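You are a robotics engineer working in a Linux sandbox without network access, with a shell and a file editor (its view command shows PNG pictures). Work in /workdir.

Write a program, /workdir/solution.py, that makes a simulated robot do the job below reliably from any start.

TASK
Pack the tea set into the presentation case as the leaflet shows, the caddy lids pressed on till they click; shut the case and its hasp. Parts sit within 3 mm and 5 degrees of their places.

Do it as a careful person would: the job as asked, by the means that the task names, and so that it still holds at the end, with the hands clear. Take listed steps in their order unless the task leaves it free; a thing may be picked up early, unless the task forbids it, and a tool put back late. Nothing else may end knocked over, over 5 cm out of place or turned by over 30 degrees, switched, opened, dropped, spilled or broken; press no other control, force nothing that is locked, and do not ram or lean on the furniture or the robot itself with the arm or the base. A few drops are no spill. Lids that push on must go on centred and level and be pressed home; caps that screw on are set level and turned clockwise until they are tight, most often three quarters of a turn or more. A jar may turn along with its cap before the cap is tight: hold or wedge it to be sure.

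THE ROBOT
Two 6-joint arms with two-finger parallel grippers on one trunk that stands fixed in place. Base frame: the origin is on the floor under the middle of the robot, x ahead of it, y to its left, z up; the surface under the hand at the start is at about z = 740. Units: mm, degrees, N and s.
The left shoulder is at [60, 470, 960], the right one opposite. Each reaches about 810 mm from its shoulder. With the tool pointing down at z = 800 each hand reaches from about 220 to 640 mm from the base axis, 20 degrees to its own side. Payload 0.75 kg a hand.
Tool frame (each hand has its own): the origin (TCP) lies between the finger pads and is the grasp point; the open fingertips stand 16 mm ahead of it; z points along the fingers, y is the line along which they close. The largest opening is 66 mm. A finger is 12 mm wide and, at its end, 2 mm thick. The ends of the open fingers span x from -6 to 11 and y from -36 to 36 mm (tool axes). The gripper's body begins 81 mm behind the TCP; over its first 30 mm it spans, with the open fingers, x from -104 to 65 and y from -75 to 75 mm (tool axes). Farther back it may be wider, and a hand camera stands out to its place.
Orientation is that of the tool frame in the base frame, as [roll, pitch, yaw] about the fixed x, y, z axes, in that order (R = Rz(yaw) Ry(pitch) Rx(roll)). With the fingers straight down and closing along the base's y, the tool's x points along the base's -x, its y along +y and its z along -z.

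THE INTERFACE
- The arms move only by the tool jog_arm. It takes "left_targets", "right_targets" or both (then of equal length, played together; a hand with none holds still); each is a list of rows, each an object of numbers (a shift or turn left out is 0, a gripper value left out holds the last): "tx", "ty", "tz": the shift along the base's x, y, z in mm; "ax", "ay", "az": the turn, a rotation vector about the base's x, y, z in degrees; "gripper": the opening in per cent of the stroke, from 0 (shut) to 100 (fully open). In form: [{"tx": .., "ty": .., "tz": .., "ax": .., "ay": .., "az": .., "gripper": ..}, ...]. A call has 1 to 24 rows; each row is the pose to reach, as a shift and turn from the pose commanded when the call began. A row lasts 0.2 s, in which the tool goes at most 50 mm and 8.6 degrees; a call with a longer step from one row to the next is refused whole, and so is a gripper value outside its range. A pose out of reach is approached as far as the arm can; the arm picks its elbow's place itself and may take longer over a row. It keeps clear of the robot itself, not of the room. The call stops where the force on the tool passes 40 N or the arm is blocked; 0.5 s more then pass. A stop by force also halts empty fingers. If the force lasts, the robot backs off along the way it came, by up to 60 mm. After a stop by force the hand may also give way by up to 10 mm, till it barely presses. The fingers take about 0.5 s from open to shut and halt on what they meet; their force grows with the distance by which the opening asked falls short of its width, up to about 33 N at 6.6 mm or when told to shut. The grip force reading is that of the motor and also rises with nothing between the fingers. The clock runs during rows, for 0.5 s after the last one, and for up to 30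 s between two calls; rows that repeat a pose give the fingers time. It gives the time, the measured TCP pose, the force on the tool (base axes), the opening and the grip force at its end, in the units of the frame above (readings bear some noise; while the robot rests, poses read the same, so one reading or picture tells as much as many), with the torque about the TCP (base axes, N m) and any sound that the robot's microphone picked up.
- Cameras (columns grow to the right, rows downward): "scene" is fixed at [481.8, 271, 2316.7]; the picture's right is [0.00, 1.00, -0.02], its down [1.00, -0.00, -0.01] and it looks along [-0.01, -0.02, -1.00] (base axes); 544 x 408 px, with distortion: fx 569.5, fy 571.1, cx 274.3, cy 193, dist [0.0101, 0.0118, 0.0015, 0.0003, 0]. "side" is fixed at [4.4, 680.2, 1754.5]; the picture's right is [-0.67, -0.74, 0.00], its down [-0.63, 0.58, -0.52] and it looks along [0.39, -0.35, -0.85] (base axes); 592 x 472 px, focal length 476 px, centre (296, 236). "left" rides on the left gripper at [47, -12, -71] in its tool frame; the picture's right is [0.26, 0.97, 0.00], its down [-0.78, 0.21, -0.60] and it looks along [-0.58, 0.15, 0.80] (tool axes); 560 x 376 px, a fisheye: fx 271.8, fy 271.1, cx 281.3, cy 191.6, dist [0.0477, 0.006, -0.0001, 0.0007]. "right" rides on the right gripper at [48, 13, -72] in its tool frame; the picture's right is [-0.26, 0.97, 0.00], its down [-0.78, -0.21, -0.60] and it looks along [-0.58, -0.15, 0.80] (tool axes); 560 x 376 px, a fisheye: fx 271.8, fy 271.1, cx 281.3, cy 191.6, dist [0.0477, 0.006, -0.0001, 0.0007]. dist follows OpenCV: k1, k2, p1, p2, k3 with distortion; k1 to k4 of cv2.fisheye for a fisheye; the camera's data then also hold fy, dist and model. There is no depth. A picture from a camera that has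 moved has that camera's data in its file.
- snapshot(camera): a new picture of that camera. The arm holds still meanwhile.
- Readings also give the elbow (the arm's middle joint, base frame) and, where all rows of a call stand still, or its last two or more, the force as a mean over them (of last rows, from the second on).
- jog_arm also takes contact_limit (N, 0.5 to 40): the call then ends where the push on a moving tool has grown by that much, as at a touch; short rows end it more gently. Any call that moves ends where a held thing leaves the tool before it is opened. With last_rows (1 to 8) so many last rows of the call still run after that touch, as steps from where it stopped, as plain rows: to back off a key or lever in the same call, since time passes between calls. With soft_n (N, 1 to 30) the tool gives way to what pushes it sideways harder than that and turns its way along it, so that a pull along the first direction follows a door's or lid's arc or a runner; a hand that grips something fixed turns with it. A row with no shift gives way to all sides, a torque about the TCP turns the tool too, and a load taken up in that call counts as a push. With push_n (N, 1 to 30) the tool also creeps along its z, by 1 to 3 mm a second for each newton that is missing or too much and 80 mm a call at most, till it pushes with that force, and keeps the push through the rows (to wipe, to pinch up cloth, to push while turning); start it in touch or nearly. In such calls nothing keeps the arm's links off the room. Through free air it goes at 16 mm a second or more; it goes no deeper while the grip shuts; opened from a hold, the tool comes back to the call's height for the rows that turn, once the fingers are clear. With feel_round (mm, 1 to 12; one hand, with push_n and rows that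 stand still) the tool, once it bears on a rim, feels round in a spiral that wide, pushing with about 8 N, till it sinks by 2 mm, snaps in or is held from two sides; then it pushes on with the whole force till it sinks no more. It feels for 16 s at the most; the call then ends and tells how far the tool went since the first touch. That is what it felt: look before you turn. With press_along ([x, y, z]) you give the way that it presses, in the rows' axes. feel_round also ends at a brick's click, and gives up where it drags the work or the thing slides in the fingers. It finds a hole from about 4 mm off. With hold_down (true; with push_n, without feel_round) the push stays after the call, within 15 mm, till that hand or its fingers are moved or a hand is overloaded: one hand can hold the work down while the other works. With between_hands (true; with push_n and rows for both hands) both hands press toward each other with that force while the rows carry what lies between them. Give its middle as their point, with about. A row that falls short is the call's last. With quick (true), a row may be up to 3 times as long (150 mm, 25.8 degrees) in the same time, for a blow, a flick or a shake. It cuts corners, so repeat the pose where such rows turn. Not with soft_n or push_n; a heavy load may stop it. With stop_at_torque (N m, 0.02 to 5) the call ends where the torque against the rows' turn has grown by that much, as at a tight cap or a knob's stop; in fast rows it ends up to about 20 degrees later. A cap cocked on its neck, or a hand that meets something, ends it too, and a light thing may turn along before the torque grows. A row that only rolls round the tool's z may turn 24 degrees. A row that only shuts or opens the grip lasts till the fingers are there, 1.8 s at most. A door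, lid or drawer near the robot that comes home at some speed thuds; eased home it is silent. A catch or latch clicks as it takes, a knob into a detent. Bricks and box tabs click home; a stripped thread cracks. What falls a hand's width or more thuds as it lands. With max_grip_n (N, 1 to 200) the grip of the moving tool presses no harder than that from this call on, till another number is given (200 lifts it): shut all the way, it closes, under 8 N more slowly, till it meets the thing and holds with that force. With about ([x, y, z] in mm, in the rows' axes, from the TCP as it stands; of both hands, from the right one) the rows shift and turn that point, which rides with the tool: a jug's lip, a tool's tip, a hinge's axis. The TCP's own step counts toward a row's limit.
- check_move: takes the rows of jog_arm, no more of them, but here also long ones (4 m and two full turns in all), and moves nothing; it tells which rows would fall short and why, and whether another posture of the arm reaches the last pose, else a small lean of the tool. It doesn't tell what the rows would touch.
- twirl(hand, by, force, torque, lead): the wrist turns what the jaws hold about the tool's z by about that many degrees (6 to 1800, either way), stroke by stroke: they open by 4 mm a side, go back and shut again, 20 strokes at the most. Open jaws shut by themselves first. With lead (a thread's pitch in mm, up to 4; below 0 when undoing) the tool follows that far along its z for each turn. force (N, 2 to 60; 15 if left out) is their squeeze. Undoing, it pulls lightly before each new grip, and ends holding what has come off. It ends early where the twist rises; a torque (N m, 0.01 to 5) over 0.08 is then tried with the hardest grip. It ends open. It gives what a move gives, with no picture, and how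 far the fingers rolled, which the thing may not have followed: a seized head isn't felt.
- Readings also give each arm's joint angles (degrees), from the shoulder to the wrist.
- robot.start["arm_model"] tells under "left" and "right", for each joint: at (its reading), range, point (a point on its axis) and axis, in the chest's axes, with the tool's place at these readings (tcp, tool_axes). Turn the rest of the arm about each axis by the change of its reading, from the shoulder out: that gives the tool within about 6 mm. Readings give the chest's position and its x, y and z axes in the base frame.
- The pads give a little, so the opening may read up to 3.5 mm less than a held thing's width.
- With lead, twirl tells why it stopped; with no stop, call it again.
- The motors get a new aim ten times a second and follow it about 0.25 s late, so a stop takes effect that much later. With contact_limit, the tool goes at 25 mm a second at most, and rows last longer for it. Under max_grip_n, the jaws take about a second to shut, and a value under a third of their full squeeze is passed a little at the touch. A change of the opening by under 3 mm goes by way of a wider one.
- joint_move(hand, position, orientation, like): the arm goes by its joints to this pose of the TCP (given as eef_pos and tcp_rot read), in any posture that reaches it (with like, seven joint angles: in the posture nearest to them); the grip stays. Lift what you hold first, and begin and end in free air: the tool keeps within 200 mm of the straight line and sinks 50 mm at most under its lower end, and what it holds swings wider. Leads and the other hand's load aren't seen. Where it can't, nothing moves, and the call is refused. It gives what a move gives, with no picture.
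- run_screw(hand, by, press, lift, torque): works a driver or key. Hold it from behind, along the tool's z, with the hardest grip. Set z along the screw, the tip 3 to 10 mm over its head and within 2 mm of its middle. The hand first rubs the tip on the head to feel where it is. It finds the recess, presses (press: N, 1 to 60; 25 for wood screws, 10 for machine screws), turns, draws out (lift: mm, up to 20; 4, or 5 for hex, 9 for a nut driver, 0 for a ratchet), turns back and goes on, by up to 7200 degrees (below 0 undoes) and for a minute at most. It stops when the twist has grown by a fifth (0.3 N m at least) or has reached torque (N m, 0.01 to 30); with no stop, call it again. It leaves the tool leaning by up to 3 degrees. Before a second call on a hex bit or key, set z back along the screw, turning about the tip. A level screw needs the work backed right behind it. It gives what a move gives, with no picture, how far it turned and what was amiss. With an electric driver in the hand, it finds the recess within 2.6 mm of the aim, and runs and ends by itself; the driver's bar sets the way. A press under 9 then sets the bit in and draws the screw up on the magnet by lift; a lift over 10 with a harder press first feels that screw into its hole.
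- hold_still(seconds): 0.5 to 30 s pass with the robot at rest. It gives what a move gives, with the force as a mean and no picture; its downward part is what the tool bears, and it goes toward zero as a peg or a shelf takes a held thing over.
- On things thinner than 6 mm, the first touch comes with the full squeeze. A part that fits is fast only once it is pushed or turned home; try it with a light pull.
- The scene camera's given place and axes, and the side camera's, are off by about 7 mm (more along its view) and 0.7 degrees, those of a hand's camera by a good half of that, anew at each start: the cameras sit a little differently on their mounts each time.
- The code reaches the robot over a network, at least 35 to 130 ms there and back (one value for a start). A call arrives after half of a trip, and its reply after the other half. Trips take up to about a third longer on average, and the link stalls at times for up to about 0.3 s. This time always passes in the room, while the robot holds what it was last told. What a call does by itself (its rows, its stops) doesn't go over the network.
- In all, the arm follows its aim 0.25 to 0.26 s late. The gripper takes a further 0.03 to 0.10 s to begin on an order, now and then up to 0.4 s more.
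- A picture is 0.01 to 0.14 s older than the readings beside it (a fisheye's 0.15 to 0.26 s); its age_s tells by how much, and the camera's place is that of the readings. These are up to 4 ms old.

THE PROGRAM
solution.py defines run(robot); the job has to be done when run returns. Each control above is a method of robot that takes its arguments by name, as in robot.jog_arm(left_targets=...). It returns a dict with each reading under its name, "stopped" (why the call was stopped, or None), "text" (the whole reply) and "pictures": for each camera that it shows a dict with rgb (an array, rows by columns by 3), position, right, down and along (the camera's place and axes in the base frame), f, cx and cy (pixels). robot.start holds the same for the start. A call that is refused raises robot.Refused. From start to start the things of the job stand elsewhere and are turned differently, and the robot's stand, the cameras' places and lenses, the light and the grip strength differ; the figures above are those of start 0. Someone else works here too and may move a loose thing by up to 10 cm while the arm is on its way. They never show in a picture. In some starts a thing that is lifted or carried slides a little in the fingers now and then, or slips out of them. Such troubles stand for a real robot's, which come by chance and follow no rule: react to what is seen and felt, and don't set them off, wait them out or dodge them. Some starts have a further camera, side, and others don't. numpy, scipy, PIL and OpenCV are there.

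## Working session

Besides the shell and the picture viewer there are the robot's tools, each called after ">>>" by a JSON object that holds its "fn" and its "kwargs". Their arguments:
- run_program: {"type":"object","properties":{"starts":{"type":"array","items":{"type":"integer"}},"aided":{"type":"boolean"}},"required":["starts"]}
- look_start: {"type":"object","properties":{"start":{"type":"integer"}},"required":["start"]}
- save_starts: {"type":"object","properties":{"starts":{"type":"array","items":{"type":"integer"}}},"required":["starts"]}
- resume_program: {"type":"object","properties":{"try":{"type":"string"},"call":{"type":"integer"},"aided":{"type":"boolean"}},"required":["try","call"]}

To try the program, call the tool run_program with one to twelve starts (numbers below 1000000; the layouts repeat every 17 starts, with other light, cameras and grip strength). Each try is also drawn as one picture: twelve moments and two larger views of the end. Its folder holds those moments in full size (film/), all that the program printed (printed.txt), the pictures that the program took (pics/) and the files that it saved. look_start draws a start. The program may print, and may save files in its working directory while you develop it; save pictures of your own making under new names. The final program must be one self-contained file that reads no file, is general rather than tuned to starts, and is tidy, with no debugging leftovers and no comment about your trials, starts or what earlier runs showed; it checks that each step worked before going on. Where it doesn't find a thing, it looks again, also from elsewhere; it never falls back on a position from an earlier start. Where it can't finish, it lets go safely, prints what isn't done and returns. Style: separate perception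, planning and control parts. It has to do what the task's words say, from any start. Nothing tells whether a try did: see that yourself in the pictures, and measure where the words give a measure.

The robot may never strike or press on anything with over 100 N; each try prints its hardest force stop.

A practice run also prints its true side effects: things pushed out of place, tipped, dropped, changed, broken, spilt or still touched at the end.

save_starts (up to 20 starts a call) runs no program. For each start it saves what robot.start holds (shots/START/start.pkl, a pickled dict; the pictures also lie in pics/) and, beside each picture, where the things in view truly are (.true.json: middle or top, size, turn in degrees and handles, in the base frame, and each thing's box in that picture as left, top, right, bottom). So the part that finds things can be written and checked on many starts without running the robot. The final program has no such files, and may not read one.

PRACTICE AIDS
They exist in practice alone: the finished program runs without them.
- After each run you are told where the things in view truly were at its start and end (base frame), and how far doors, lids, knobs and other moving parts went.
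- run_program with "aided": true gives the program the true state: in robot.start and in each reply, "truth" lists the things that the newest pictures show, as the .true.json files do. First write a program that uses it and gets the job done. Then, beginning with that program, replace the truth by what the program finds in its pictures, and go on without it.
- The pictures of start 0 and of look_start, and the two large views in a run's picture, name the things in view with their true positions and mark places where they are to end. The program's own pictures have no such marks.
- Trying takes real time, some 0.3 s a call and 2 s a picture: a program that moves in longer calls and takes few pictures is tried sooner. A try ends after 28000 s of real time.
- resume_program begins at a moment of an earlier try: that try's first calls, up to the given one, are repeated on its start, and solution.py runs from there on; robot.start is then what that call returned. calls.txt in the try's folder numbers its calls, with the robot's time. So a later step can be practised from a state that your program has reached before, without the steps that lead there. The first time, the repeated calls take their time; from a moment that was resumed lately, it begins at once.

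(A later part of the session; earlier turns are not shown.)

```bash
cd /workdir; cat src/e_shapes.py src/e_turned.py src/l_places.py | cut -c1-200
```

```text
# ======================================================================
# Shapes: the case, the boards and the hand
# ======================================================================

TABLE_Z, TABLE_NEAR = 740.0, 210.0  # the table's height; how far its near edge lies before the middle of the boards
BOARD_HALF, BOARD_THICK = vec(165.0, 130.0), 8.0

# The case's frame lies on the table under its middle: x from the teapot to the caddies, y toward the hinge.
CASE_HALF, CASE_INNER, CASE_TOP, INSERT_TOP = vec(163.0, 103.0), vec(155.8, 95.8), 44.0, 39.8
WELLS = {'teapot': (-89.0, 51.8, 31.6, 31.0), 'pitcher': (12.2, 51.8, 27.5, 28.0),
         'red caddy': (73.2, 51.8, 22.2, 28.0), 'green caddy': (125.3, 51.8, 22.2, 28.0),
         'saucer 1': (-111.0, -25.3, 29.4, 8.0), 'saucer 2': (-37.0, -25.3, 29.4, 8.0),
         'saucer 3': (37.0, -25.3, 29.4, 8.0), 'saucer 4': (111.0, -25.3, 29.4, 8.0)}
TEAPOT_SLOT, TEAPOT_SLOT_HALF = (-149.0, -33.0), 8.3
SCOOP_SLOT_HALF, SCOOP_SLOT, SCOOP_SLOT_DEPTH = 56.4, (-92.0, -63.0), 7.5
HINGE, LID_OPEN, LID_DEPTH, LID_HOLLOW = vec(0.0, 106.0, 45.0), 100.0, 45.0, 35.0
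HASP_HINGE, HASP_LENGTH, HASP_HALF = vec(0.0, -105.5, 61.5), 40.0, 13.0


def box_points(low, high, steps=1):
    """Corners of a box, with further points along its edges."""
    t = np.linspace(0, 1, steps + 1)
    grid = np.stack(np.meshgrid(t, t, t, indexing='ij'), -1).reshape(-1, 3)
    return low + grid[np.sum((grid == 0) | (grid == 1), 1) >= 2] * (np.asarray(high) - low)


def box_distance(points, low, high):
    d = np.maximum(low - points, points - high)
    return np.linalg.norm(np.maximum(d, 0.0), axis=-1) + np.minimum(d.max(-1), 0.0)


def crosses_box(T, box, eyes, points, margin=0.0):
    """For each eye and point, whether the line between them runs through the box."""
    a, b = apply(inverse(T), eyes)[..., None, :], apply(inverse(T), points)
    d = b - a + 1e-9
    first, second = (box[0] - margin - a) / d, (box[1] + margin - a) / d
    enter, leave = np.minimum(first, second).max(-1), np.maximum(first, second).min(-1)
    return (enter < leave) & (leave > 0) & (enter < 1)


CASE_BOX = (vec(-CASE_HALF[0], -CASE_HALF[1], 0.0), vec(*CASE_HALF, CASE_TOP))
LID_BOX = (vec(-CASE_HALF[0], -CASE_HALF[1], CASE_TOP), vec(*CASE_HALF, CASE_TOP + LID_DEPTH))
HASP_PLATE = HASP_HINGE + np.array([(x, y, 0.0) for x, y in (
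    (-HASP_HALF, 2.0), (HASP_HALF, 2.0), (HASP_HALF, -HASP_LENGTH), (-HASP_HALF, -HASP_LENGTH))])
HASP_BOX = (HASP_HINGE - vec(HASP_HALF, HASP_LENGTH, 5.0), HASP_HINGE + vec(HASP_HALF, 0.0, 3.0))


def case_distance(points):
    hollow = box_distance(points, vec(*-CASE_INNER, INSERT_TOP), vec(*CASE_INNER, 200.0))
    return np.maximum(box_distance(points, *CASE_BOX), -hollow)


def lid_distance(points):
    hollow = box_distance(points, vec(*-CASE_INNER, -200.0), vec(*CASE_INNER, CASE_TOP + LID_HOLLOW))
    return np.minimum(np.maximum(box_distance(points, *LID_BOX), -hollow), box_distance(points, *HASP_BOX))


def board_distance(points):
    return box_distance(points, vec(*-BOARD_HALF, -20.0), vec(*BOARD_HALF, BOARD_THICK))


def lid_pose(angle):
    """Takes points of the shut lid, in the case's frame, to their places with the lid open by that angle."""
    return turned_about(pose(), HINGE, turn([-angle, 0.0, 0.0]))


def hasp_pose(lid_angle, angle):
    """The same for points of the hasp, which sticks out at an angle of 0 and is shut at 90."""
    return lid_pose(lid_angle) @ turned_about(pose(), HASP_HINGE, turn([angle, 0.0, 0.0]))


def case_outline(eye):
    """The edges of the case's lower half that show from the eye."""
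    pieces = []

    def line(a, b, outward, change, count):
        pieces.append(Edges.line(a, b, outward, change, count))

    for axis in (0, 1):
        for sign in (1, -1):
            n = np.eye(3)[axis] * sign
            half = np.eye(3)[1 - axis] * (CASE_INNER[1 - axis] - 6)
            inner, outer = n * CASE_INNER[axis], n * CASE_HALF[axis]
            lining = inner + UP * (INSERT_TOP if eye @ n < CASE_INNER[axis] else CASE_TOP)
            line(lining - half, lining + half, n, -YELLOWER, 24)
            if axis == 0 or sign < 0:
                outline = outer + UP * (CASE_TOP if eye @ n < CASE_HALF[axis] else 0.0)
                line(outline - half, outline + half, n, -BLUER, 24)
    for name, (x, y, radius, depth) in WELLS.items():
        centre = vec(x, y, INSERT_TOP)
        rim = Edges.circle(centre, radius, BRIGHTER, 28)
        whole = (np.abs(rim.outward[:, 1]) > 0.35) | (name != 'teapot')
        facing = np.sum((eye - rim.point) * rim.outward, 1) < 0
        pieces.append(rim[whole & (facing | (depth > 12))])
    y = WELLS['teapot'][1]
    for x, inward in zip(TEAPOT_SLOT, (1, -1)):
        line(vec(x, y - 5, INSERT_TOP), vec(x, y + 5, INSERT_TOP), vec(-inward, 0, 0), BRIGHTER, 3)
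        for sign in (1, -1):
            a = vec(x + 2 * inward, y + sign * TEAPOT_SLOT_HALF, INSERT_TOP)
            line(a, a + vec(20 * inward, 0, 0), vec(0, sign, 0), BRIGHTER, 4)
    return Edges.join(pieces)


def slab_outline(eye, half_size, height, change):
    pieces = []
    for axis in (0, 1):
        for sign in (1, -1):
            n = np.eye(3)[axis] * sign
            half = np.eye(3)[1 - axis] * (half_size[1 - axis] - 4)
            middle = n * half_size[axis] + UP * (height if eye @ n < half_size[axis] else 0.0)
            pieces.append(Edges.line(middle - half, middle + half, n, change, 30))
    return Edges.join(pieces)


def shut_case_outline(eye):
    return slab_outline(eye, CASE_HALF, CASE_TOP + LID_DEPTH, -BLUER)


def board_outline(eye):
    return slab_outline(eye, BOARD_HALF, BOARD_THICK, -YELLOWER)


# Corners of a finger as its camera sees it, in tool axes, with y counted outward from the pad's face.
FINGER_FAR_TIP, FINGER_NEAR_TIP, FINGER_OUTER_TIP = vec(-1.2, 0.05, 15.9), vec(6.1, 0.1, 15.9), vec(8.6, 2.35, 15.9)
FINGER_FAR_ROOT, FINGER_OUTER_ROOT = vec(-19.3, 5.0, -35.0), vec(14.8, 15.0, -14.0)
FINGER_SILHOUETTE = np.array([FINGER_FAR_TIP, FINGER_NEAR_TIP, FINGER_OUTER_TIP, (16.0, 17.5, -20.0),
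                              (16.0, 34.0, -24.0), (20.0, 42.0, -36.0), (20.0, 60.0, -70.0),
                              (0.0, 60.0, -110.0), (-40.0, 0.0, -110.0), (-30.0, 2.0, -62.0), FINGER_FAR_ROOT])

# Sections of a finger (z, least and most x, inner and outer y), and boxes of the hand's body.
FINGER_SECTIONS = np.array([(16, -1.2, 8.6, 0, 2.4), (8, -4.5, 10, 0.3, 5), (0, -7.5, 11, 0.5, 8), (-10, -12, 13.5, 1, 12),
                            (-21, -17.5, 16, 2, 16), (-33, -24, 19, 3, 20), (-46, -31, 22, 4, 25), (-64, -23, 17, 4, 25)])
HAND_BOXES = [((-22, -77, -97), (18, 77, -74), 7), ((-120, -24, -138), (-66, 24, -95), 2),
              ((18, -25, -90), (60, 25, -70), 2), ((-45, -25, -135), (12, 25, -97), 1)]
HAND_BOUNDS = (-125, -80, -240), (65, 80, 20)
PAD_X = 3.0


def on_finger(points, sign, gap):
    return points * vec(1, sign, 1) + vec(0, sign * gap / 2, 0)


def finger_outline(gap):
    pieces = []
    for sign in (1, -1):
        for a, b, begin, end, outward, count in (
                (FINGER_FAR_TIP, FINGER_FAR_ROOT, 0.08, 0.9, (-1, -sign, 0), 24),
                (FINGER_FAR_TIP, FINGER_NEAR_TIP, 0.15, 0.85, (0, -sign, 1), 8),
                (FINGER_OUTER_TIP, FINGER_OUTER_ROOT, 0.06, 1.2, (1, sign, 0), 20)):
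            a, b = on_finger(a, sign, gap), on_finger(b, sign, gap)
            pieces.append(Edges.line(a + begin * (b - a), a + end * (b - a), outward, BRIGHTER, count))
    return Edges.join(pieces)


def hand_balls(gap):
    """Points on the hand with the room (mm) that each needs."""
    finger = np.array([(x, y, z, 0.06 * (16 - z)) for z, low, high, inner, outer in FINGER_SECTIONS
                       for x, y in ((low, inner), (high, inner), (low, outer), (high, outer))])
    balls = [np.c_[on_finger(finger[:, :3], sign, gap), finger[:, 3]] for sign in (1, -1)]
    for low, high, steps in HAND_BOXES:
        balls.append([(x, y, z, 7.0) for x in np.linspace(low[0], high[0], 2 + (steps == 2))
                      for y in np.linspace(low[1], high[1], steps + 1) for z in (low[2], high[2])])
    return np.vstack(balls + [[(-8, 0, -150, 48), (0, 0, -200, 48)]])

# ======================================================================
# Shapes: the parts of the tea set. A part's frame lies in the middle of its foot, z along its axis.
# ======================================================================

CHINA, STEEL, WOOD, KNOB = bits(GREY), bits(GREY, DARK) | MIRROR, bits(BROWN), bits(NAVY, CLOTH)
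RED_PAINT, GREEN_PAINT = bits(RED, RUST, BROWN), bits(GREEN, OLIVE)


class Turned:
    """A round part.

    profile: (radius, height, materials from there up) of its outside; rings: (radius, height, change of colour, kind)
    of further edges; tilts: how it can come to rest; grip: (height, depth in the fingers) at which it is held;
    holds: (shift along x, azimuth) of the ways to hold it.
    """
    round, holds = True, [(0.0, azimuth) for azimuth in range(0, 360, 15)]

    def __init__(self, name, profile, rings, tilts, grip):
        self.name, self.rings, self.tilts, self.grip = name, rings, tilts, grip
        self.profile = np.array([row[:2] for row in profile], float)
        self.skins = np.array([row[2] for row in profile])
        self.radius, self.height = self.profile.max(0)
        self.span = self.radius
        self.width = 2 * float(self.radius_at(grip[0]))
        self.middle = vec(0, 0, self.height / 2)
        a = (np.arange(36) + 0.5) * 2 * np.pi / 36
        self.radial = np.c_[np.cos(a), np.sin(a), 0 * a]
        self.body = (self.profile[:, None, :1] * self.radial[::2] + self.profile[:, None, 1:] * UP).reshape(-1, 3)
        self.hulls, self.core = [self.body], self

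    def radius_at(self, heights):
        return np.interp(heights, self.profile[:, 1], self.profile[:, 0], left=0.0, right=0.0)

    def distance(self, points):
        h = points[..., 2]
        side = np.hypot(points[..., 0], points[..., 1]) - np.interp(h, self.profile[:, 1], self.profile[:, 0])
        end = np.maximum(-h, h - self.height)
        return np.hypot(np.maximum(side, 0), np.maximum(end, 0)) + np.minimum(np.maximum(side, end), 0)

    def pierced(self, eye, points, front_only):
        """Whether the lines of sight to the points run through the part."""
        d = unit(points - eye)
        level = (self.profile[:, 1] - points[:, 2:]) / np.where(np.abs(d[:, 2:]) < 1e-3, 1e-3, d[:, 2:])
        nearest = -np.sum(points[:, :2] * d[:, :2], 1) / (np.sum(d[:, :2] ** 2, 1) + 1e-9)
        t = np.c_[level, nearest[:, None] * vec(0.15, 0.5, 1.0)]
        q = points[:, None] + t[..., None] * d[:, None]
        limit = np.c_[np.broadcast_to(self.profile[:, 0], level.shape), self.radius_at(q[:, -3:, 2])]
        inside = np.hypot(q[..., 0], q[..., 1]) < limit - 0.06
        return np.any(inside & (t < -0.3) if front_only else inside, 1)

    def silhouette(self, eye):
        r, h = self.profile.T
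        count = len(self.radial)
        radial = np.tile(self.radial, (len(r), 1))
        points = np.repeat(r, count)[:, None] * radial + np.repeat(h, count)[:, None] * UP
        pieces = [Edges(points, np.c_[-radial[:, 1], radial[:, 0], radial[:, 2]], radial, ANY_CHANGE,
                        np.repeat(self.skins | np.roll(self.skins, 1) * (h > 0), count))
                  [(np.repeat(r, count) > 16.8) | (np.arange(len(points)) % 2 == 0)]]
        away, toward = math.hypot(eye[0], eye[1]) + 1e-6, math.atan2(eye[1], eye[0])
        for k in np.flatnonzero(np.diff(h) > 2.5):
            cosine = (r[k] + (eye[2] - h[k]) * (r[k + 1] - r[k]) / (h[k + 1] - h[k])) / away
            for sign in (1, -1) if abs(cosine) < 1 else ():
                out = bearing(math.degrees(toward + sign * math.acos(cosine)))
                a, b = r[k] * out + h[k] * UP, r[k + 1] * out + h[k + 1] * UP
                seen = math.sqrt(max(norm(b - a) ** 2 - float((b - a) @ unit(a - eye)) ** 2, 0.0))
                if seen > 2.1:
                    pieces.append(Edges.line(a, b, out, ANY_CHANGE, round(seen / 4), self.skins[k]))
        edges = Edges.join(pieces)
        edges = edges[~self.pierced(eye, edges.point, False)]
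        outward = unit(np.cross(edges.tangent, edges.point - eye))
        from_axis = edges.point - UP * np.clip(edges.point[:, 2:], 1.0, self.height - 1.0)
        sign = np.sign(np.sum(outward * from_axis, 1))
        return Edges(edges.point, edges.tangent, outward * sign[:, None], ANY_CHANGE, edges.inside)

    def outline(self, eye):
        pieces = [self.silhouette(eye)]
        for radius, height, change, kind in self.rings:
            ring = Edges.circle(height * UP, radius, change, 28)
            if kind == 'mouth':
                opening = ring.point + (eye - ring.point) * (self.height - height) / max(eye[2] - height, 1e-3)
                clear = np.hypot(opening[:, 0], opening[:, 1]) < self.profile[-1, 0] - 1.5
                pieces.append(ring[clear & (eye[2] > height + 15)])
            elif kind == 'knob':
                pieces.append(ball_edges(eye, height * UP, radius, change))
            else:
                facing = np.sum(ring.outward * unit(eye - ring.point), 1) > 0.25
                keep = facing & ~self.pierced(eye, ring.point, True) & ((eye[2] > height + 2) | (kind == 'band'))
                pieces.append(Edges(ring.point, ring.tangent, -UP, change)[keep])
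        return Edges.join(pieces)


def ball_edges(eye, centre, radius, change):
    """The outline of a ball on a lid, as far as the lid does not hide it."""
    edges = Edges.circle(np.zeros(3), radius, change, 12).placed(pose(centre, turn_onto(UP, unit(eye - centre))))
    return edges[(edges.point[:, 2] > centre[2] - 0.6 * radius) & (eye[2] > centre[2])]


class Teapot(Turned):
    """A round body with a spout toward -x and a handle toward +x; these are (x, height, radius) along their middles."""
    round, holds = False, [(0.0, end + azimuth) for end in (0, 180) for azimuth in range(-30, 31, 15)]
    TUBES = (np.array([(-32, 19.5, 5.4), (-41, 23, 5.0), (-46, 33, 4.3), (-49, 41, 3.9), (-55, 46.5, 3.6)]),
             np.array([(29, 38.5, 3.2), (38, 40, 3.2), (46, 35, 3.2), (48.6, 27, 3.2), (46, 19, 3.2), (39, 15, 3.2),
                       (32, 14, 3.2)]))
    TUBE_BOX = (vec(-58.0, -5.5, 11.0), vec(52.0, 5.5, 49.0))

    def __init__(self, *args):
        super().__init__(*args)
        self.hulls, self.span, self.core = [self.body, box_points(*self.TUBE_BOX)], 58.0, Turned(*args)

    def distance(self, points):
        return np.minimum(super().distance(points), box_distance(points, *self.TUBE_BOX))

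    def tubes(self, eye):
        pieces = []
        for tube in self.TUBES:
            knots = np.insert(tube, 1, 0.0, 1)
            samples = np.concatenate([knots[:-1] + t * np.diff(knots, axis=0) for t in (0.25, 0.75)])
            along = np.tile(unit(np.diff(knots[:, :3], axis=0)), (2, 1))
            across = unit(np.cross(along, samples[:, :3] - eye))
            pieces += [Edges(samples[:, :3] + side * samples[:, 3:], along, side, ANY_CHANGE, CHINA)
                       for side in (across, -across)]
        tubes = Edges.join(pieces)
        return tubes[~self.pierced(eye, tubes.point, False)]

    def outline(self, eye):
        return Edges.join([super().outline(eye), self.tubes(eye)])


class Scoop:
    """A trough along x, open at both ends."""
    name, round, tilts, grip = 'scoop', False, (0,), (14.0, 12.0)
    holds = [(x, azimuth) for x in (0.0, -8.0, 8.0, -16.0, 16.0) for azimuth in (0, 180)]
    half_length, radius, inner, height = 55.0, 12.1, 9.7, 15.8
    width, span, middle = 2 * radius, 56.0, vec(0, 0, height / 2)

    def __init__(self):
        self.box = vec(-self.half_length, -self.radius, 0.0), vec(self.half_length, self.radius, self.height)
        self.body = np.array([(x, sign * y, z) for x in np.linspace(-1, 1, 23) * self.half_length for sign in (1, -1)
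                              for y, z in ((6.0, 0.0), (11.0, 6.0), (self.radius, self.height))])
        self.hulls, self.core = [self.body], self

    def distance(self, points):
        return box_distance(points, *self.box)

    def outline(self, eye):
        pieces, angles = [], np.radians(np.linspace(-65.0, 65.0, 9))
        for sign in (1, -1):
            for y, change in ((self.radius, -BRIGHTER), (self.inner, BRIGHTER)):
                end = vec(self.half_length - 2, sign * y, self.height)
                pieces.append(Edges.line(end * vec(-1, 1, 1), end, vec(0, sign, 0), change, 16))
            end, out = vec(sign * self.half_length, 0.0, self.height), vec(sign, 0, 0)
            across = np.c_[0 * angles, np.sin(angles), -np.cos(angles)]
            pieces.append(Edges(end + self.inner * across, np.cross(across, out), out, ANY_CHANGE))
            for y in (self.inner, -self.radius):
                pieces.append(Edges.line(end + vec(0, y, 0), end + vec(0, y + self.radius - self.inner, 0), out, ANY_CHANGE, 2))
        return Edges.join(pieces)


def caddy(name, paint, change):
    return Turned(name, [(20.8, 0, paint | MIRROR), (21.0, 44, paint | MIRROR), (19.5, 44.1, STEEL), (19.3, 56.5, STEEL), (18.2, 58, STEEL)],
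                  [(18.4, 58, ANY_CHANGE, 'rim'), (21.0, 43.4, change, 'band')], (0, 90), (37.0, 8.0))


def caddy_lid(name, paint):
    return Turned(name, [(21.2, 0, paint), (21.4, 13.1, paint), (20.7, 14, paint)],
                  [(21.0, 13.6, ANY_CHANGE, 'rim')], (0,), (7.5, 11.0))


TEAPOT = Teapot('teapot', [(r, h, CHINA) for r, h in ((20, 0), (26.7, 7), (29.8, 14), (30, 22), (30, 30), (28.9, 38),
                                                       (23, 44), (23, 50))],
                [(19.5, 50, BRIGHTER, 'mouth'), (23, 50, ANY_CHANGE, 'rim')], (0,), (32.0, 12.0))
PITCHER = Turned('pitcher', [(r, h, CHINA) for r, h in ((17.7, 0), (17.7, 3), (25.6, 10.9), (25.8, 49), (25.8, 50))],
                 [(22.8, 50, BRIGHTER, 'mouth'), (25.9, 49.6, ANY_CHANGE, 'rim')], (0, 90, 180), (38.0, 8.0))
INFUSER = Turned('infuser', [(r, h, STEEL) for r, h in ((14, 0), (16.9, 3), (17.1, 30.6), (22.8, 30.7), (23, 33))],
                 [(15.7, 33, BRIGHTER, 'mouth'), (23, 33, ANY_CHANGE, 'rim')], (0, 80, 90, 180), (32.0, 11.0))
SIEVE = Turned('sieve', [(r, h, CHINA) for r, h in ((18, 0), (21.5, 7), (27.2, 12), (28.1, 18), (28, 19))],
               [(25.4, 19, BRIGHTER, 'mouth'), (28, 18.6, ANY_CHANGE, 'rim')], (0, 180), (16.0, 9.0))
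POT_LID = Turned('teapot lid', [(14, 0, CHINA), (14, 7, CHINA), (22.7, 7.1, CHINA), (23.1, 8.9, CHINA),
                                (5, 14, KNOB), (6.5, 19.5, KNOB), (4.5, 23.5, KNOB)],
                 [(6.0, 19.0, -BLUER, 'knob')], (0, 38), (19.5, 12.0))
RED_CADDY, GREEN_CADDY = caddy('red caddy', RED_PAINT, REDDER), caddy('green caddy', GREEN_PAINT, vec(-0.6, 1, -0.4))
CADDY_LIDS = RED_LID, GREEN_LID = caddy_lid('red lid', RED_PAINT), caddy_lid('green lid', GREEN_PAINT)
SAUCER = Turned('saucer', [(27.6, 0, WOOD), (28.1, 13.2, WOOD), (27.9, 13.8, WOOD)],
                [(14.9, 4.8, ANY_CHANGE, 'mouth'), (28, 13.5, ANY_CHANGE, 'rim')], (0,), (11.5, 12.0))
CUP = Turned('cup', [(r, h, CHINA) for r, h in ((12.3, 0), (12.3, 3), (16.5, 7.1), (20.8, 14), (22.9, 23), (25, 33.5),
                                                (24.9, 34))],
             [(23.1, 34, BRIGHTER, 'mouth'), (25, 33.6, ANY_CHANGE, 'rim')], (0, 63, 180), (32.5, 7.0))
SCOOP = Scoop()

TEA_SET = {TEAPOT: 1, PITCHER: 1, INFUSER: 1, SIEVE: 1, POT_LID: 1, RED_CADDY: 1, GREEN_CADDY: 1, RED_LID: 1,
           GREEN_LID: 1, SAUCER: 4, CUP: 4, SCOOP: 1}


class Part:
    """One thing of the set, at a pose; merit tells how well the pictures bore that out.

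    place is where it is packed; tries counts how often it has been set there.
    """

    def __init__(self, shape, T, merit=0.0):
        self.shape, self.T, self.merit, self.place, self.tries = shape, T, merit, None, 0

    @property
    def middle(self):
        return apply(self.T, self.shape.middle)

    @property
    def tilt(self):
        return angle_between(self.T[:3, 2], UP)

    def hulls(self):
        return [apply(self.T, hull) for hull in self.shape.hulls]

# ======================================================================
# Planning: the places of the parts, in the leaflet's order
# ======================================================================

class Place:
    """Where a part belongs: over a well, its foot at a height, having passed a rim at another (case's frame).

    It is sunk so deep into what bears it, unless it goes over that, as a caddy's lid does.
    """

    def __init__(self, name, shape, well, foot, rim, base=None):
        self.name, self.shape, self.base = name, shape, base
        self.T = pose([*WELLS[well][:2], foot] if well else [0.0, np.mean(SCOOP_SLOT), foot])
        self.entry = rim - foot
        self.sunk = 0.0 if shape in CADDY_LIDS else self.entry


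def in_well(name, shape):
    return Place(name, shape, name, INSERT_TOP - WELLS[name][3], INSERT_TOP)


def on_top(name, shape, base, entry):
    rim = base.T[2, 3] + base.shape.height
    return Place(name, shape, base.name, rim - entry, rim, base)


def leaflet_places():
    teapot, pitcher = in_well('teapot', TEAPOT), in_well('pitcher', PITCHER)
    infuser = on_top('infuser', INFUSER, teapot, 31.0)
    pot_lid = Place('teapot lid', POT_LID, 'teapot', infuser.T[2, 3] + INFUSER.height - 7.0,
                    infuser.T[2, 3] + INFUSER.height, infuser)
    caddies = [in_well('red caddy', RED_CADDY), in_well('green caddy', GREEN_CADDY)]
    saucers = [in_well('saucer %d' % number, SAUCER) for number in (1, 2, 3, 4)]
    return ([teapot, pitcher, infuser, on_top('sieve', SIEVE, pitcher, 8.0), pot_lid] + caddies
            + [on_top(shape.name, shape, caddy, 12.5) for shape, caddy in zip(CADDY_LIDS, caddies)] + saucers
            + [on_top('cup' + saucer.name[-2:], CUP, saucer, 9.0) for saucer in saucers]
            + [Place('scoop', SCOOP, None, INSERT_TOP - SCOOP_SLOT_DEPTH, INSERT_TOP)])


PLACES = leaflet_places()
```

```bash
cd /workdir; cat src/j_find.py; cat exp/to.py exp/jt.py exp/tr.py
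```

```text
# ======================================================================
# Perception: finding the parts in several views
# ======================================================================

SHAPES_OF_MATERIAL = [((BROWN,), 0.5, (SAUCER,)), ((RED, RUST), 0.01, (RED_CADDY, RED_LID)),
                      ((GREEN, OLIVE), 0.01, (GREEN_CADDY, GREEN_LID)),
                      ((GREY, DARK), 0.5, (CUP, TEAPOT, PITCHER, INFUSER, SIEVE, POT_LID))]
SURE = 0.7
SLIDING = spread(2, 2, 0.02, 0.01, 0.01, 0.01)
LYING_FLAT, LYING_TILTED, CAUGHT = spread(8, 8, 0.05, 0.02, 0.02, 10), spread(8, 8, 2, 6, 6, 10), spread(8, 8, 8, 10, 10, 10)


class Sunk:
    """A shape as it shows when it is sunk into something up to a level; up is the upright in its frame."""

    def __init__(self, shape, up, level):
        self.shape, self.up, self.level, self.middle, self.core = shape, up, level, shape.middle, self

    def outline(self, eye):
        edges = self.shape.outline(eye)
        return edges[edges.point @ self.up > self.level]


class Footprints:
    """What some views show just above the ground, in the cells of a grid."""
    cell = 3.0

    def __init__(self, world, views, low, high):
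        self.world, self.views = world, views
        grid = np.stack(np.meshgrid(*(np.arange(a, b, self.cell) for a, b in zip(low, high)), [0.0], indexing='ij'), -1)
        self.shape, self.points = grid.shape[:2], grid.reshape(-1, 3)
        self.points[:, 2] = world.ground(self.points) + 7.0
        self.open = world.in_work_area(self.points)
        self.pixels = [view.project(self.points) for view in views]
        self.labels = np.array([sample(view.labels, uv, DARK, cv2.INTER_NEAREST) for view, uv in zip(views, self.pixels)])
        distances = np.array([np.linalg.norm(self.points - view.eye, axis=1) for view in views])
        self.weights = np.float32(np.clip(330.0 / distances, 0, 1) ** 2 * (distances < 520.0))
        for view, weights in zip(views, self.weights):
            weights *= view.shows(self.points) & ~world.behind_case(view.eye, self.points, 4.0)
        self.inside_case = world.over_case(self.points, 4.0)
        clutter = np.uint8(~self.open | ~self.bare() & (self.weights.sum(0) > 0)).reshape(self.shape)
        wide = cv2.morphologyEx(np.pad(clutter, 40, 'edge'), cv2.MORPH_OPEN, cv2.getStructuringElement(cv2.MORPH_ELLIPSE, (39, 39)))
        self.open &= wide[40:-40, 40:-40].ravel() == 0
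        for part in world.parts:
            self.explain(part)

    def explain(self, part):
        """Leaves out the pixels that show this part."""
        for view, pixels, weights in zip(self.views, self.pixels, self.weights):
            mask = np.zeros_like(view.hidden)
            for hull in part.hulls():
                paint_hull(mask, view, hull)
            if mask.any():
                weights *= sample(grown(mask, 2), pixels, 0, cv2.INTER_NEAREST) == 0

    def share(self, kinds, cells=slice(None)):
        return np.sum(self.weights[:, cells] * among(self.labels[:, cells], kinds), 0)

    def bare(self):
        share = np.where(self.inside_case, self.share((LINING, BAMBOO, NAVY, BOARD, DARK)), self.share((TABLE, BOARD, BAMBOO)))
        return share > 0.3 * self.weights.sum(0)

    def spots(self):
        """Gives the middles of unexplained patches, the widest first, each with the shapes that its colours allow."""
        while True:
            total = self.weights.sum(0)
            taken = np.uint8(self.open & (total > 0.2) & ~self.bare()).reshape(self.shape)
            width = cv2.distanceTransform(np.pad(taken, 1), cv2.DIST_L2, 5)[1:-1, 1:-1] * self.cell
            if width.max() < 8.5:
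                return
            spot = self.points[cv2.GaussianBlur(width, (0, 0), 1.0).argmax()]
            away = np.linalg.norm((self.points - spot)[:, :2], axis=1)
            near = (away < 25.0) & (taken.ravel() > 0)
            self.open &= away > max(width.max(), 15.0)
            yield spot, [shape for kinds, least, shapes in SHAPES_OF_MATERIAL for shape in shapes
                         if self.share(kinds, near).sum() > least * total[near].sum()]

    def scoop(self):
        """The rough pose of the longish patch that is yellower than the boards, or None."""
        yellow = np.zeros(len(self.points))
        for view, pixels, labels, weights in zip(self.views, self.pixels, self.labels, self.weights):
            level = np.log(sample(view.image, pixels) + 3)
            yellow += weights * (level[:, 1] - level[:, 2]) * among(labels, (BOARD, BAMBOO, LINING))
        yellow = yellow / (self.weights.sum(0) + 1e-3) + 0.07 * (self.points[:, 2] < TABLE_Z + 10.0)
        yellow = np.float32(np.clip(yellow - 0.33, 0, 0.12) / 0.12 * (self.open & ~self.inside_case)).reshape(self.shape)
        offsets = self.cell * np.moveaxis(np.indices((49, 49)) - 24.0, 0, -1)
        best = (0.35, None)
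        for yaw in range(0, 180, 5):
            beyond = np.max(np.abs(offsets @ turn_z(yaw)[:2, :2]) - vec(SCOOP.half_length, SCOOP.radius), -1)
            inner, outer = beyond < 0, (beyond > 3) & (beyond < 12)
            merit = cv2.filter2D(yellow, -1, np.float32(inner / inner.sum() - outer / outer.sum()),
                                 borderType=cv2.BORDER_CONSTANT)
            if merit.max() > best[0]:
                best = (merit.max(), pose(self.points[merit.argmax()] - 7.0 * UP, turn_z(yaw)))
        return best[1]


def best_sights(world, views, spot, count, but=()):
    """The views that show the spot best, each with the pixels in which something may hide it."""
    around = spot + 25.0 * np.vstack([np.eye(3), -np.eye(3)[:2], 2 * UP])
    merits = [np.mean(view.shows(around) & ~world.behind_case(view.eye, around)) ** 2 * view.scale_at(spot)
              for view in views]
    return [(views[i], world.hidden_at(views[i], spot + 10.0 * UP, but))
            for i in np.argsort(merits)[::-1][:count] if merits[i] > 0.55 * max(merits)]


def resting_poses(world, shape, spot):
    """Ways in which the shape may rest with its middle over the spot, each with the information that it holds."""
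    ring = Edges.circle(spot, 30.0, ANY_CHANGE, 24)
    levels = world.ground(ring.point)

    def over_spot(R):
        return pose(spot - R @ shape.middle, R)

    for level in np.unique(levels):
        for tilt in shape.tilts:
            for yaw in range(0, 360, 30) if tilt % 180 else [0]:
                T = over_spot(turn_z(yaw) @ turn([0, tilt, 0]))
                points = apply(T, shape.body)
                lowest = points[:, 2].min(where=points[:, 0] > min(world.middle[0] - TABLE_NEAR, spot[0] - 5.0), initial=np.inf)
                yield shifted(T, UP * (level - lowest)), LYING_TILTED if tilt % 180 else LYING_FLAT
    if np.ptp(levels):
        downhill = unit((levels.mean() - levels) @ ring.outward)
        for tilt in (12, 25):
            yield world.dropped(shape, over_spot(turn(np.cross(UP, downhill) * tilt))), LYING_TILTED
    if world.over_case(spot, 10.0):
        top = max([TABLE_Z + INSERT_TOP] + [apply(part.T, UP * part.shape.height)[2] for part in world.parts
                                            if norm((part.middle - spot)[:2]) < 45.0])
        for tilt, yaw in [(0, 0)] + [(tilt, yaw) for tilt in (15, 30, 50) for yaw in range(0, 360, 45)]:
            T = over_spot(turn_z(yaw) @ turn([0, tilt, 0]))
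            for level in np.arange(top, TABLE_Z + INSERT_TOP - 0.6 * shape.height, -8.0):
                yield shifted(T, UP * (level - apply(T, shape.body)[:, 2].min())), CAUGHT


def scoop_rests(world, T):
    """Ways in which the scoop may rest about the pose T: level, or with one end on something higher."""
    level = pose(T[:3, 3], turn_z(heading(T[:3, 0])))
    poses = [world.dropped(SCOOP, level @ pose(R=turn([0, pitch, 0]))) for pitch in np.arange(-12, 12.1, 0.5)]
    lowest = min(poses, key=lambda T: T[2, 3])
    prior = LYING_FLAT if lowest[2, 2] > 0.9999 else spread(8, 8, 0.3, 0.5, 0.5, 10)
    return [(shifted(lowest, lowest[:3, 1] * side), prior) for side in (0.0, 2.5, -2.5)]


def evidence(view, hidden, edges, uv, normals):
    """How well the picture bears out each edge sample at the pixels uv (up to 1), and whether it can tell."""
    seen = sample(hidden, uv, 1, cv2.INTER_NEAREST) == 0
    step = normals * max(1.5, 1.8 * view.scale_at(edges.point.mean(0)))
    inner, outer = np.log(sample(view.image, np.stack([uv - step, uv + step])) + 10)
    sharp = np.clip(strength(outer - inner, edges.change) / 0.3, -0.5, 1.0)
    within = np.maximum(view.holds(uv - step, edges.inside), sharp * (edges.inside >= MIRROR))
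    bounds = np.maximum(within - view.holds(uv + step, edges.inside), np.where(view.lenient(edges, uv), 0.7 * sharp, -1.0))
    return seen * np.where(edges.inside > 0, bounds, sharp), seen


def contrast(shape, T, sights, shifts):
    """For each shift of the shape, roughly the share of its edges that the pictures have."""
    gain, count = np.zeros(len(shifts)), 8.0
    middle = apply(T, shape.middle)
    for view, hidden in sights:
        edges = shape.outline(apply(inverse(T), view.eye))[::2].placed(T)
        if len(edges):
            uv, normals = view.trace(edges)
            uv = uv + (view.project(middle + shifts) - view.project(middle))[:, None]
            gains, seen = evidence(view, hidden, edges, uv, normals)
            gain, count = gain + gains.sum(1), count + seen.sum(1)
    return gain / count


def aim_teapot(T, sights):
    """The teapot's pose, turned about its axis till its spout and its handle lie on those in the pictures."""
    def merit(T):
        total = 0.0
        for view, hidden in sights:
            edges = TEAPOT.tubes(apply(inverse(T), view.eye)).placed(T)
            if len(edges):
                gains, seen = evidence(view, hidden, edges, *view.trace(edges))
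                total += gains.sum() - 0.3 * seen.sum()
        return total

    return max((T @ pose(R=turn_z(angle)) for angle in np.arange(0.0, 360.0, 2.5)), key=merit)


def merit_of(shape, T, sights):
    """The share of the shape's edges that the pictures have, where each view may be a little off."""
    fits = [refine(shape.outline, [sight], T, SLIDING, (3, 2)) for sight in sights]
    return sum(fit.agreeing for fit in fits) / (sum(fit.visible for fit in fits) + 10.0)


def best_rest(shape, starts, sights):
    """The part that results from the most promising of some (pose, information) to start from."""
    def fitted(shape, T, prior):
        reaches = (7, 5, 4, 3, 2) if sights[0][0].scale_at(T[:3, 3]) > 1.3 else (4, 3, 2)
        T = refine(shape.outline, sights, T, prior, (12, 9, 9, 7, 5) * (prior is CAUGHT) + reaches).T
        return Part(shape, T, merit_of(shape, T, sights) + 0.04 * (T[2, 2] > 0.999)), prior

    part, prior = max((fitted(shape.core, *start) for start in starts), key=lambda fit: fit[0].merit)
    return fitted(shape, aim_teapot(part.T, sights), prior)[0] if shape is TEAPOT else part


def identify(world, sights, spot, shapes):
    """For each shape that may lie at the spot, the part that best explains the views."""
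    slant = np.mean([(view.eye - spot) / (view.eye - spot)[2] for view, _ in sights], 0) - UP
    grid = cube_grid(45.0, 2.5)
    grid = grid[grid[:, 2] == 0]
    parts, best_rough = {}, 0.0
    for upright in (True, False):
        guesses = {shape: [] for shape in shapes}
        for shape in shapes:
            reach = slant * 0.45 * shape.height
            along = np.clip(grid @ reach / (reach @ reach + 1e-6), -1, 1)
            shifts = grid[np.linalg.norm(grid - along[:, None] * reach, axis=1) < 13.0]
            for T, prior in resting_poses(world, shape, spot + 0.9 * reach):
                if upright == (T[2, 2] > 0.999):
                    merits = contrast(shape.core, T, sights[:3], shifts)
                    guesses[shape].append((merits.max(), shifted(T, shifts[merits.argmax()]), prior))
                    best_rough = max(best_rough, merits.max())
        for shape in shapes:
            starts = [guess[1:] for guess in sorted(guesses[shape], key=lambda guess: -guess[0])[:4 + len(guesses[shape]) // 20]
                      if guess[0] > max(best_rough - 0.22, 0.2)]
            if starts:
                part = best_rest(shape, starts, sights)
                parts[shape] = max(part, parts.get(shape, part), key=lambda part: part.merit)
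        if any(part.merit > SURE + 0.06 for part in parts.values()):
            break
    return parts


def find_parts(world, views, low, high):
    """The parts that the set still lacks, as far as the views show them between two corners; and the spots in doubt."""
    footprints = Footprints(world, views, low, high)
    missing, spots = world.missing(), []
    for spot, shapes in footprints.spots():
        shapes = [shape for shape in shapes if shape in missing]
        if not shapes:
            continue
        parts = identify(world, best_sights(world, views, spot, 4), spot, shapes)
        spots.append((spot, parts))
        best = max(parts.values(), key=lambda part: part.merit, default=None)
        if best and best.merit > 0.45:
            footprints.explain(best)
    merits = np.array([[parts[shape].merit if shape in parts else 0.0 for shape in missing] for _, parts in spots])
    found, doubtful = [], dict(enumerate(spot for spot, _ in spots))
    for i, k in zip(*linear_sum_assignment(merits.reshape(len(spots), len(missing)), maximize=True)):
        if merits[i, k] > 0.45:
            part = spots[i][1][missing[k]]
            found.append(part)
            if part.merit > max([SURE] + [other.merit + 0.04 for other in spots[i][1].values() if other is not part]):
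                del doubtful[i]
    T = footprints.scoop() if SCOOP in missing else None
    if T is not None:
        found.append(best_rest(SCOOP, scoop_rests(world, T), best_sights(world, views, T[:3, 3], 3)))
    return found, [doubtful[i] for i in sorted(doubtful, key=lambda i: -merits[i].max(initial=0.0))]
"to.py RUNPREFIX.. -> true offsets of the packed parts in the case's frame"
from mk import *
import glob, collections
NAMES={'teapot':'teapot','infuser':'infuser','teapot lid':'teapot lid','pitcher':'pitcher','tea sieve':'sieve','red caddy':'red caddy','green caddy':'green caddy','red caddy lid':'red lid','green caddy lid':'green lid','bamboo saucer':'saucer','flowered cup':'cup','bamboo scoop':'scoop'}
ALL=collections.defaultdict(list)
for pre in sys.argv[1:]:
  for f in sorted(glob.glob('runs/%s*/calls.pkl'%pre)):
    run=f.split('/')[1]; C=[c for c in calls_of(run,False) if c[0]!='note']
    obs=collections.defaultdict(list)
    case=[t for c in C for t in c[2].get('truth') or [] if t['name']=='presentation case'][-1]
    for c in C:
        tr=c[2].get('truth') or []; cs=[t for t in tr if t['name']=='presentation case']
        if not cs: continue
        T=pose([*cs[0]['centre'][:2],740],turn_z(cs[0]['yaw']))@pose([0,3.3,0])
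        for t in tr:
            if t['name'] in NAMES:
                p=apply(inverse(T),np.array(t['centre']))
                for pl in PLACES:
                    if pl.shape.name==NAMES[t['name']] and norm(p-apply(pl.T,pl.shape.middle))<9: obs[pl.name].append((cs[0],t,p))
    if len(obs)<10: continue
    # last sighting of each part, and a turn of the case's frame within its rounding
    P={k:v[-1] for k,v in obs.items()}; G={pl.name:apply(pl.T,pl.shape.middle) for pl in PLACES}
    same=[k for k in P if P[k][0]['yaw']==case['yaw']]
    a=min(np.arange(-.6,.61,.1),key=lambda a:sum(norm((turn_z(a)@P[k][2]-G[k])[:2])**2 for k in same))
    out=[]
    for k in G:
        if k in P:
            d=turn_z(a*(k in same))@P[k][2]-G[k]; ALL[k].append(d)
            if norm(d[:2])>2.2 or P[k][1]['tilt']>2: out.append('%s %.1f %s tilt %d'%(k,norm(d[:2]),np.round(d,1),P[k][1]['tilt']))
    print(run,len(P),'teapot turn',wrap(2*(P['teapot'][1]['yaw']-P['teapot'][0]['yaw']))/2,'scoop turn',wrap(2*(P['scoop'][1]['yaw']-P['scoop'][0]['yaw']))/2 if 'scoop' in P else None,out)
for k,v in ALL.items(): v=np.array(v); print('%-12s'%k,len(v),'mean',np.round(v.mean(0),1),'sd',np.round(v.std(0),1),'max %.1f'%np.hypot(v[:,0],v[:,1]).max())
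"jt.py RUNPREFIX.. -> judged offsets, per kind, and what came before"
import re,glob,sys,collections,numpy as np
np.set_printoptions(precision=1,suppress=True,linewidth=220)
D=collections.defaultdict(list)
vec=lambda s: np.array(s.split(),float)
for pre in sys.argv[1:]:
  for f in sorted(glob.glob('runs/%s*/log.txt'%pre)):
    prev=None
    for l in open(f):
        m=re.match(r' leg (.*?) (left|right) risk \S+ lean (\d+)',l)
        if m: place,lean=m[1],int(m[3]); low=None
        m=re.match(r'\s+(lowered|entered) \[(.*?)\]',l)
        if m: low=vec(m[2])
        m=re.match(r'\s+held .*\] tilt \S+ (\{.*\})',l)
        if m: sup=m[1]
        m=re.match(r'\s+left #(\d+) (.*?) merit (\S+) d \[(.*?)\]',l)
        if m: name=m[2]; n=m[1]
        m=re.match(r'\s+judged \[(.*?)\] tilt (\S+) turned (\S+) aside (\S+)',l)
        if m and name and low is not None:
            d=vec(m[1]); D[name].append([np.hypot(*d[:2]),float(m[4]),np.hypot(*low[:2]),np.hypot(*(d-low)[:2])])
            if float(m[4])>2.0 or prev==place: print(f.split('/')[1],n,place,'again' if prev==place else '','lean',lean,'d',d,'aside',m[4],'tilt',m[2],'low',low,sup)
            prev=place; name=None
for k,v in D.items(): v=np.array(v); print('%-12s'%k,len(v),'rms case, aside, servo, vision',np.sqrt((v**2).mean(0)))
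"tr.py run name [from to] -> the truth's history of a thing"
from dev import *
C=[c for c in calls_of(sys.argv[1],False) if c[0]!='note']
a,b=(int(sys.argv[3]),int(sys.argv[4])) if len(sys.argv)>3 else (0,9999)
last=None
for i,(name,kw,o) in enumerate(C):
    if not a<=i<=b: continue
    ts=[{k:v for k,v in t.items() if k in('centre','tilt','yaw','turn','turn_deg','yaw_deg')} for t in o.get('truth') or [] if t['name']==sys.argv[2]]
    if ts and ts!=last: print(i,ts); last=ts
```

```bash
cd /workdir; ./py exp/to.py 025 031 034 2>&1 | cut -c1-260; ls start0 start0/pics; ls runs/034_start8 | head -30
```

```text
025_start0 16 teapot turn -1.0 scoop turn 0.0 ['cup 2 2.8 [ 1.6  2.4 -0.6] tilt 0', 'scoop 3.0 [0.2 3.  1.8] tilt 0']
025_start1 15 teapot turn 0.0 scoop turn None ['green caddy 2.4 [-1.7  1.8  0.2] tilt 0', 'saucer 1 2.4 [-0.8  2.2  0.3] tilt 0', 'cup 1 3.2 [ 0.2  3.2 -0.6] tilt 0']
025_start2 15 teapot turn -1.0 scoop turn None ['teapot 2.4 [-2.3  0.8  0.2] tilt 0', 'infuser 3.7 [-2.3  2.8  0.7] tilt 0', 'teapot lid 3.2 [-1.3  2.9  2.5] tilt 0', 'saucer 4 2.6 [-0.5  2.5  0.3] tilt 0']
025_start3 15 teapot turn -1.0 scoop turn None ['teapot 3.7 [-3.6  0.9  0.2] tilt 0']
025_start7 15 teapot turn -1.0 scoop turn None ['teapot 3.7 [-3.4  1.3  0.2] tilt 0']
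025_start9 17 teapot turn 0.0 scoop turn 0.0 ['cup 1 2.8 [ 1.3  2.5 -0.6] tilt 0', 'cup 3 2.5 [ 0.3 -2.5 -0.6] tilt 0', 'cup 4 2.3 [-1.7  1.5 -0.6] tilt 0', 'scoop 2.3 [-2.   1.2  1.8] tilt 0']
031_start10 15 teapot turn 1.0 scoop turn None ['saucer 4 2.2 [-1.2  1.8  0.3] tilt 0', 'cup 2 2.2 [ 1.7  1.4 -0.6] tilt 0', 'cup 3 4.3 [-2.2  3.6 -0.6] tilt 0']
031_start13 15 teapot turn 2.0 scoop turn None ['teapot 2.4 [-2.4  0.3  0.2] tilt 0', 'saucer 1 2.2 [0.2 2.2 0.3] tilt 0', 'saucer 3 2.3 [0.2 2.3 0.3] tilt 0', 'cup 1 2.4 [-0.8  2.2 -0.6] tilt 0', 'cup 3 2.9 [-1.8  2.2 -0.6] tilt 0']
031_start15 16 teapot turn -1.0 scoop turn 0.0 ['green caddy 2.2 [1.9 1.1 0.2] tilt 0', 'cup 3 2.7 [ 2.   1.9 -0.6] tilt 0', 'scoop 2.3 [2.  1.  1.8] tilt 0']
031_start16 16 teapot turn 0.0 scoop turn 0.0 ['saucer 4 2.3 [1.2 2.  0.3] tilt 0']
031_start5 15 teapot turn 0.0 scoop turn None ['cup 3 2.9 [-2.8  0.7 -0.6] tilt 0']
034_start11 15 teapot turn 0.0 scoop turn None ['cup 1 2.4 [-0.7  2.2 -0.6] tilt 0', 'cup 4 2.4 [-1.7  1.7 -0.6] tilt 0']
034_start12 15 teapot turn 1.0 scoop turn None ['teapot 2.4 [-2.4  0.3  0.2] tilt 0', 'cup 1 2.4 [-0.8  2.2 -0.6] tilt 0']
034_start14 15 teapot turn 2.0 scoop turn None ['pitcher 2.2 [-2.2 -0.4  0.2] tilt 0', 'red caddy 2.5 [-1.1  2.3  0.2] tilt 0', 'cup 2 3.0 [-1.7  2.4 -0.6] tilt 0']
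034_start8 15 teapot turn 4.0 scoop turn None ['infuser 2.9 [0.6 2.8 0.7] tilt 0', 'green caddy 2.4 [-1.7  1.6  0.2] tilt 0', 'cup 3 4.2 [-3.2  2.6 -0.6] tilt 0']
teapot       15 mean [-1.5  0.4  0.2] sd [1.1 0.8 0. ] max 3.7
pitcher      15 mean [-0.2  0.4  0.2] sd [1.1 0.7 0. ] max 2.2
infuser      15 mean [-0.2  0.8  0.7] sd [1.2 1.1 0. ] max 3.7
sieve        15 mean [-0.  -0.1 -2.3] sd [0.9 0.7 0. ] max 1.9
teapot lid   15 mean [0.  0.4 2.5] sd [1.  1.2 0. ] max 3.2
red caddy    15 mean [-0.1  1.1  0.2] sd [1.  0.6 0. ] max 2.5
green caddy  15 mean [-0.4  0.8  0.2] sd [1.2 0.7 0. ] max 2.4
saucer 1     15 mean [0.2 1.1 0.3] sd [0.7 0.8 0. ] max 2.4
saucer 2     15 mean [0.  0.8 0.3] sd [0.8 0.6 0. ] max 1.9
saucer 3     15 mean [-0.1  0.3  0.3] sd [1.  0.9 0. ] max 2.3
saucer 4     15 mean [-0.2  0.9  0.3] sd [0.8 1.1 0. ] max 2.6
cup 1        15 mean [ 0.1  1.5 -0.6] sd [0.6 0.9 0. ] max 3.2
cup 2        15 mean [-0.5  0.9 -0.6] sd [1.1 0.9 0. ] max 3.0
cup 3        15 mean [-0.5  0.8 -0.6] sd [1.5 1.5 0. ] max 4.3
cup 4        15 mean [-0.2  0.6 -0.6] sd [1.  0.8 0. ] max 2.4
scoop        4 mean [0.5 1.3 1.8] sd [1.6 1.  0. ] max 3.0
red lid      1 mean [-1.   0.9  0.7] sd [0. 0. 0.] max 1.3
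start0:
pics

start0/pics:
000_left.json
000_left.png
000_right.json
000_right.png
000_scene.json
000_scene.png
000_side.json
000_side.png
calls.pkl
calls.txt
ck0.pkl
ck112.pkl
ck134.pkl
ck157.pkl
ck174.pkl
ck200.pkl
ck215.pkl
ck233.pkl
ck247.pkl
ck267.pkl
ck283.pkl
ck312.pkl
ck329.pkl
ck358.pkl
ck372.pkl
ck391.pkl
ck410.pkl
ck427.pkl
ck447.pkl
ck463.pkl
ck485.pkl
ck49.pkl
ck508.pkl
ck527.pkl
ck549.pkl
ck569.pkl
ck576.pkl
ck604.pkl
```

View /workdir/start0/pics/000_scene.png

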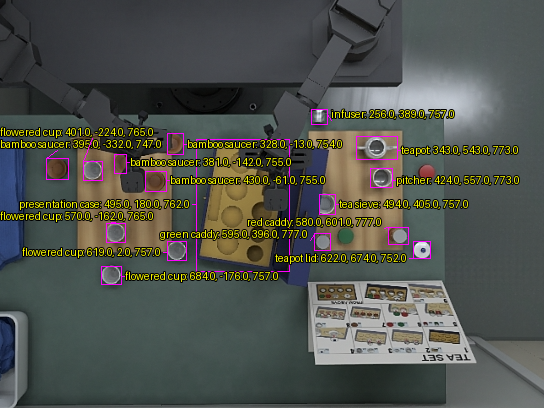

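```bash
cd /workdir; for r in 034_start8 031_start10; do grep -A22 "leg cup 3" runs/$r/log.txt | cut -c1-230 | grep -v "hover\|reached\|put risk" | head -44; echo; done
```

```text
 leg cup 3 right risk 0.23 lean 10 tilt 0 final
   grip [ 1.3 -0.  -0.7] gap 47.4 width 49.6
   held #517 cup merit 0.66 d [-0.8 -0.3  0.9  1.4  0.2 -0.2] tilt 1.5 {'c': '38/42', 'l': '20/21', 'r': '7/10'} 
   held #519 cup merit 0.75 d [-0.2 -1.6  0.5 -1.8  0.1  0.2] tilt 1.6 {'c': '32/37', 'l': '15/16'} 
   above [0.3 0.8 0.1] stop 0.0
   entered [0.  0.8 1.9] entry 9.0 turn [ 0.1 -0.1 -0.1]
   lowered [0.1 0.8 0.4] aim 0.0
   left #527 cup merit 0.82 d [ 1.1  1.5  0.3 -0.2  0.7  0. ] tilt 0.7 {'c': '47/50', 'l': '32/33', 'r': '3/14'} 
   judged [1.3 1.7 0.3] tilt 0.7 turned 0.0 aside 2.1 raised 0.4 astride 1.9
== checkpoint 527 packing the cup 4 t 852.5 cpu 81
 leg cup 4 right risk 0.16 lean 0 tilt 0 final
   grip [ 0.   0.2 -0.1] gap 48.6 width 49.6
   held #536 cup merit 0.76 d [ 0.5  0.  -0.3  1.  -1.5  0. ] tilt 1.8 {'c': '52/55', 'r': '15/32'} 
   held #538 cup merit 0.75 d [-0.2 -0.1  0.1 -0.2  0.3  0. ] tilt 0.4 {'c': '46/49', 'r': '13/28'} 
   above [ 0.6 -0.6  0. ] stop 0.0

 leg cup 3 right risk 0.37 lean 20 tilt 0 final
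   grip [0.7 0.1 0.2] gap 48.7 width 49.6
   held #498 cup merit 0.78 d [-1.1 -1.7  0.5 -0.7  0.3  0.1] tilt 0.4 {'c': '36/51', 'l': '20/21'} 
   held #500 cup merit 0.80 d [ 0.1 -0.2 -0.  -0.3 -0.2  0.1] tilt 0.6 {'c': '30/36', 'l': '20/21'} 
   above [-0.5  0.1  0.5] stop 0.0
   entered [0.3 0.9 4.1] entry 9.0 turn [ 0.1 -0.1 -0.2]
   lowered [0.4 0.6 1.4] aim 0.0
   left #506 cup merit 0.83 d [ 1.7  0.7 -0.3 -0.7  0.2 -0. ] tilt 0.7 {'c': '51/60', 'l': '48/49', 'r': '12/17'} 
   judged [ 2.1  1.  -0.3] tilt 0.7 turned 0.0 aside 2.3 raised -0.1
== checkpoint 506 packing the cup 4 t 907.1 cpu 116
 leg cup 4 right risk 0.21 lean 0 tilt 0 final
   grip [-0.5  0.4 -0.6] gap 48.4 width 49.6
   held #514 cup merit 0.72 d [-0.8 -0.4 -0.   0.6  0.3  0. ] tilt 0.8 {'c': '52/62', 'l': '5/6', 'r': '21/32'} 
   held #516 cup merit 0.75 d [ 0.5 -0.3 -0.5 -0.6 -0.5 -0. ] tilt 1.0 {'c': '50/62', 'r': '22/31'} 
   above [-0.3 -0.5 -0.5] stop 0.0
   entered [-1.5 -0.8  1.4] entry 9.0 turn [-0.3  0.3 -0. ]
   left #521 cup merit 0.83 d [-0.4 -1.7  0.2 -0.2  0.  -0. ] tilt 0.2 {'c': '58/69', 'l': '20/21', 'r': '33/36'} 
```

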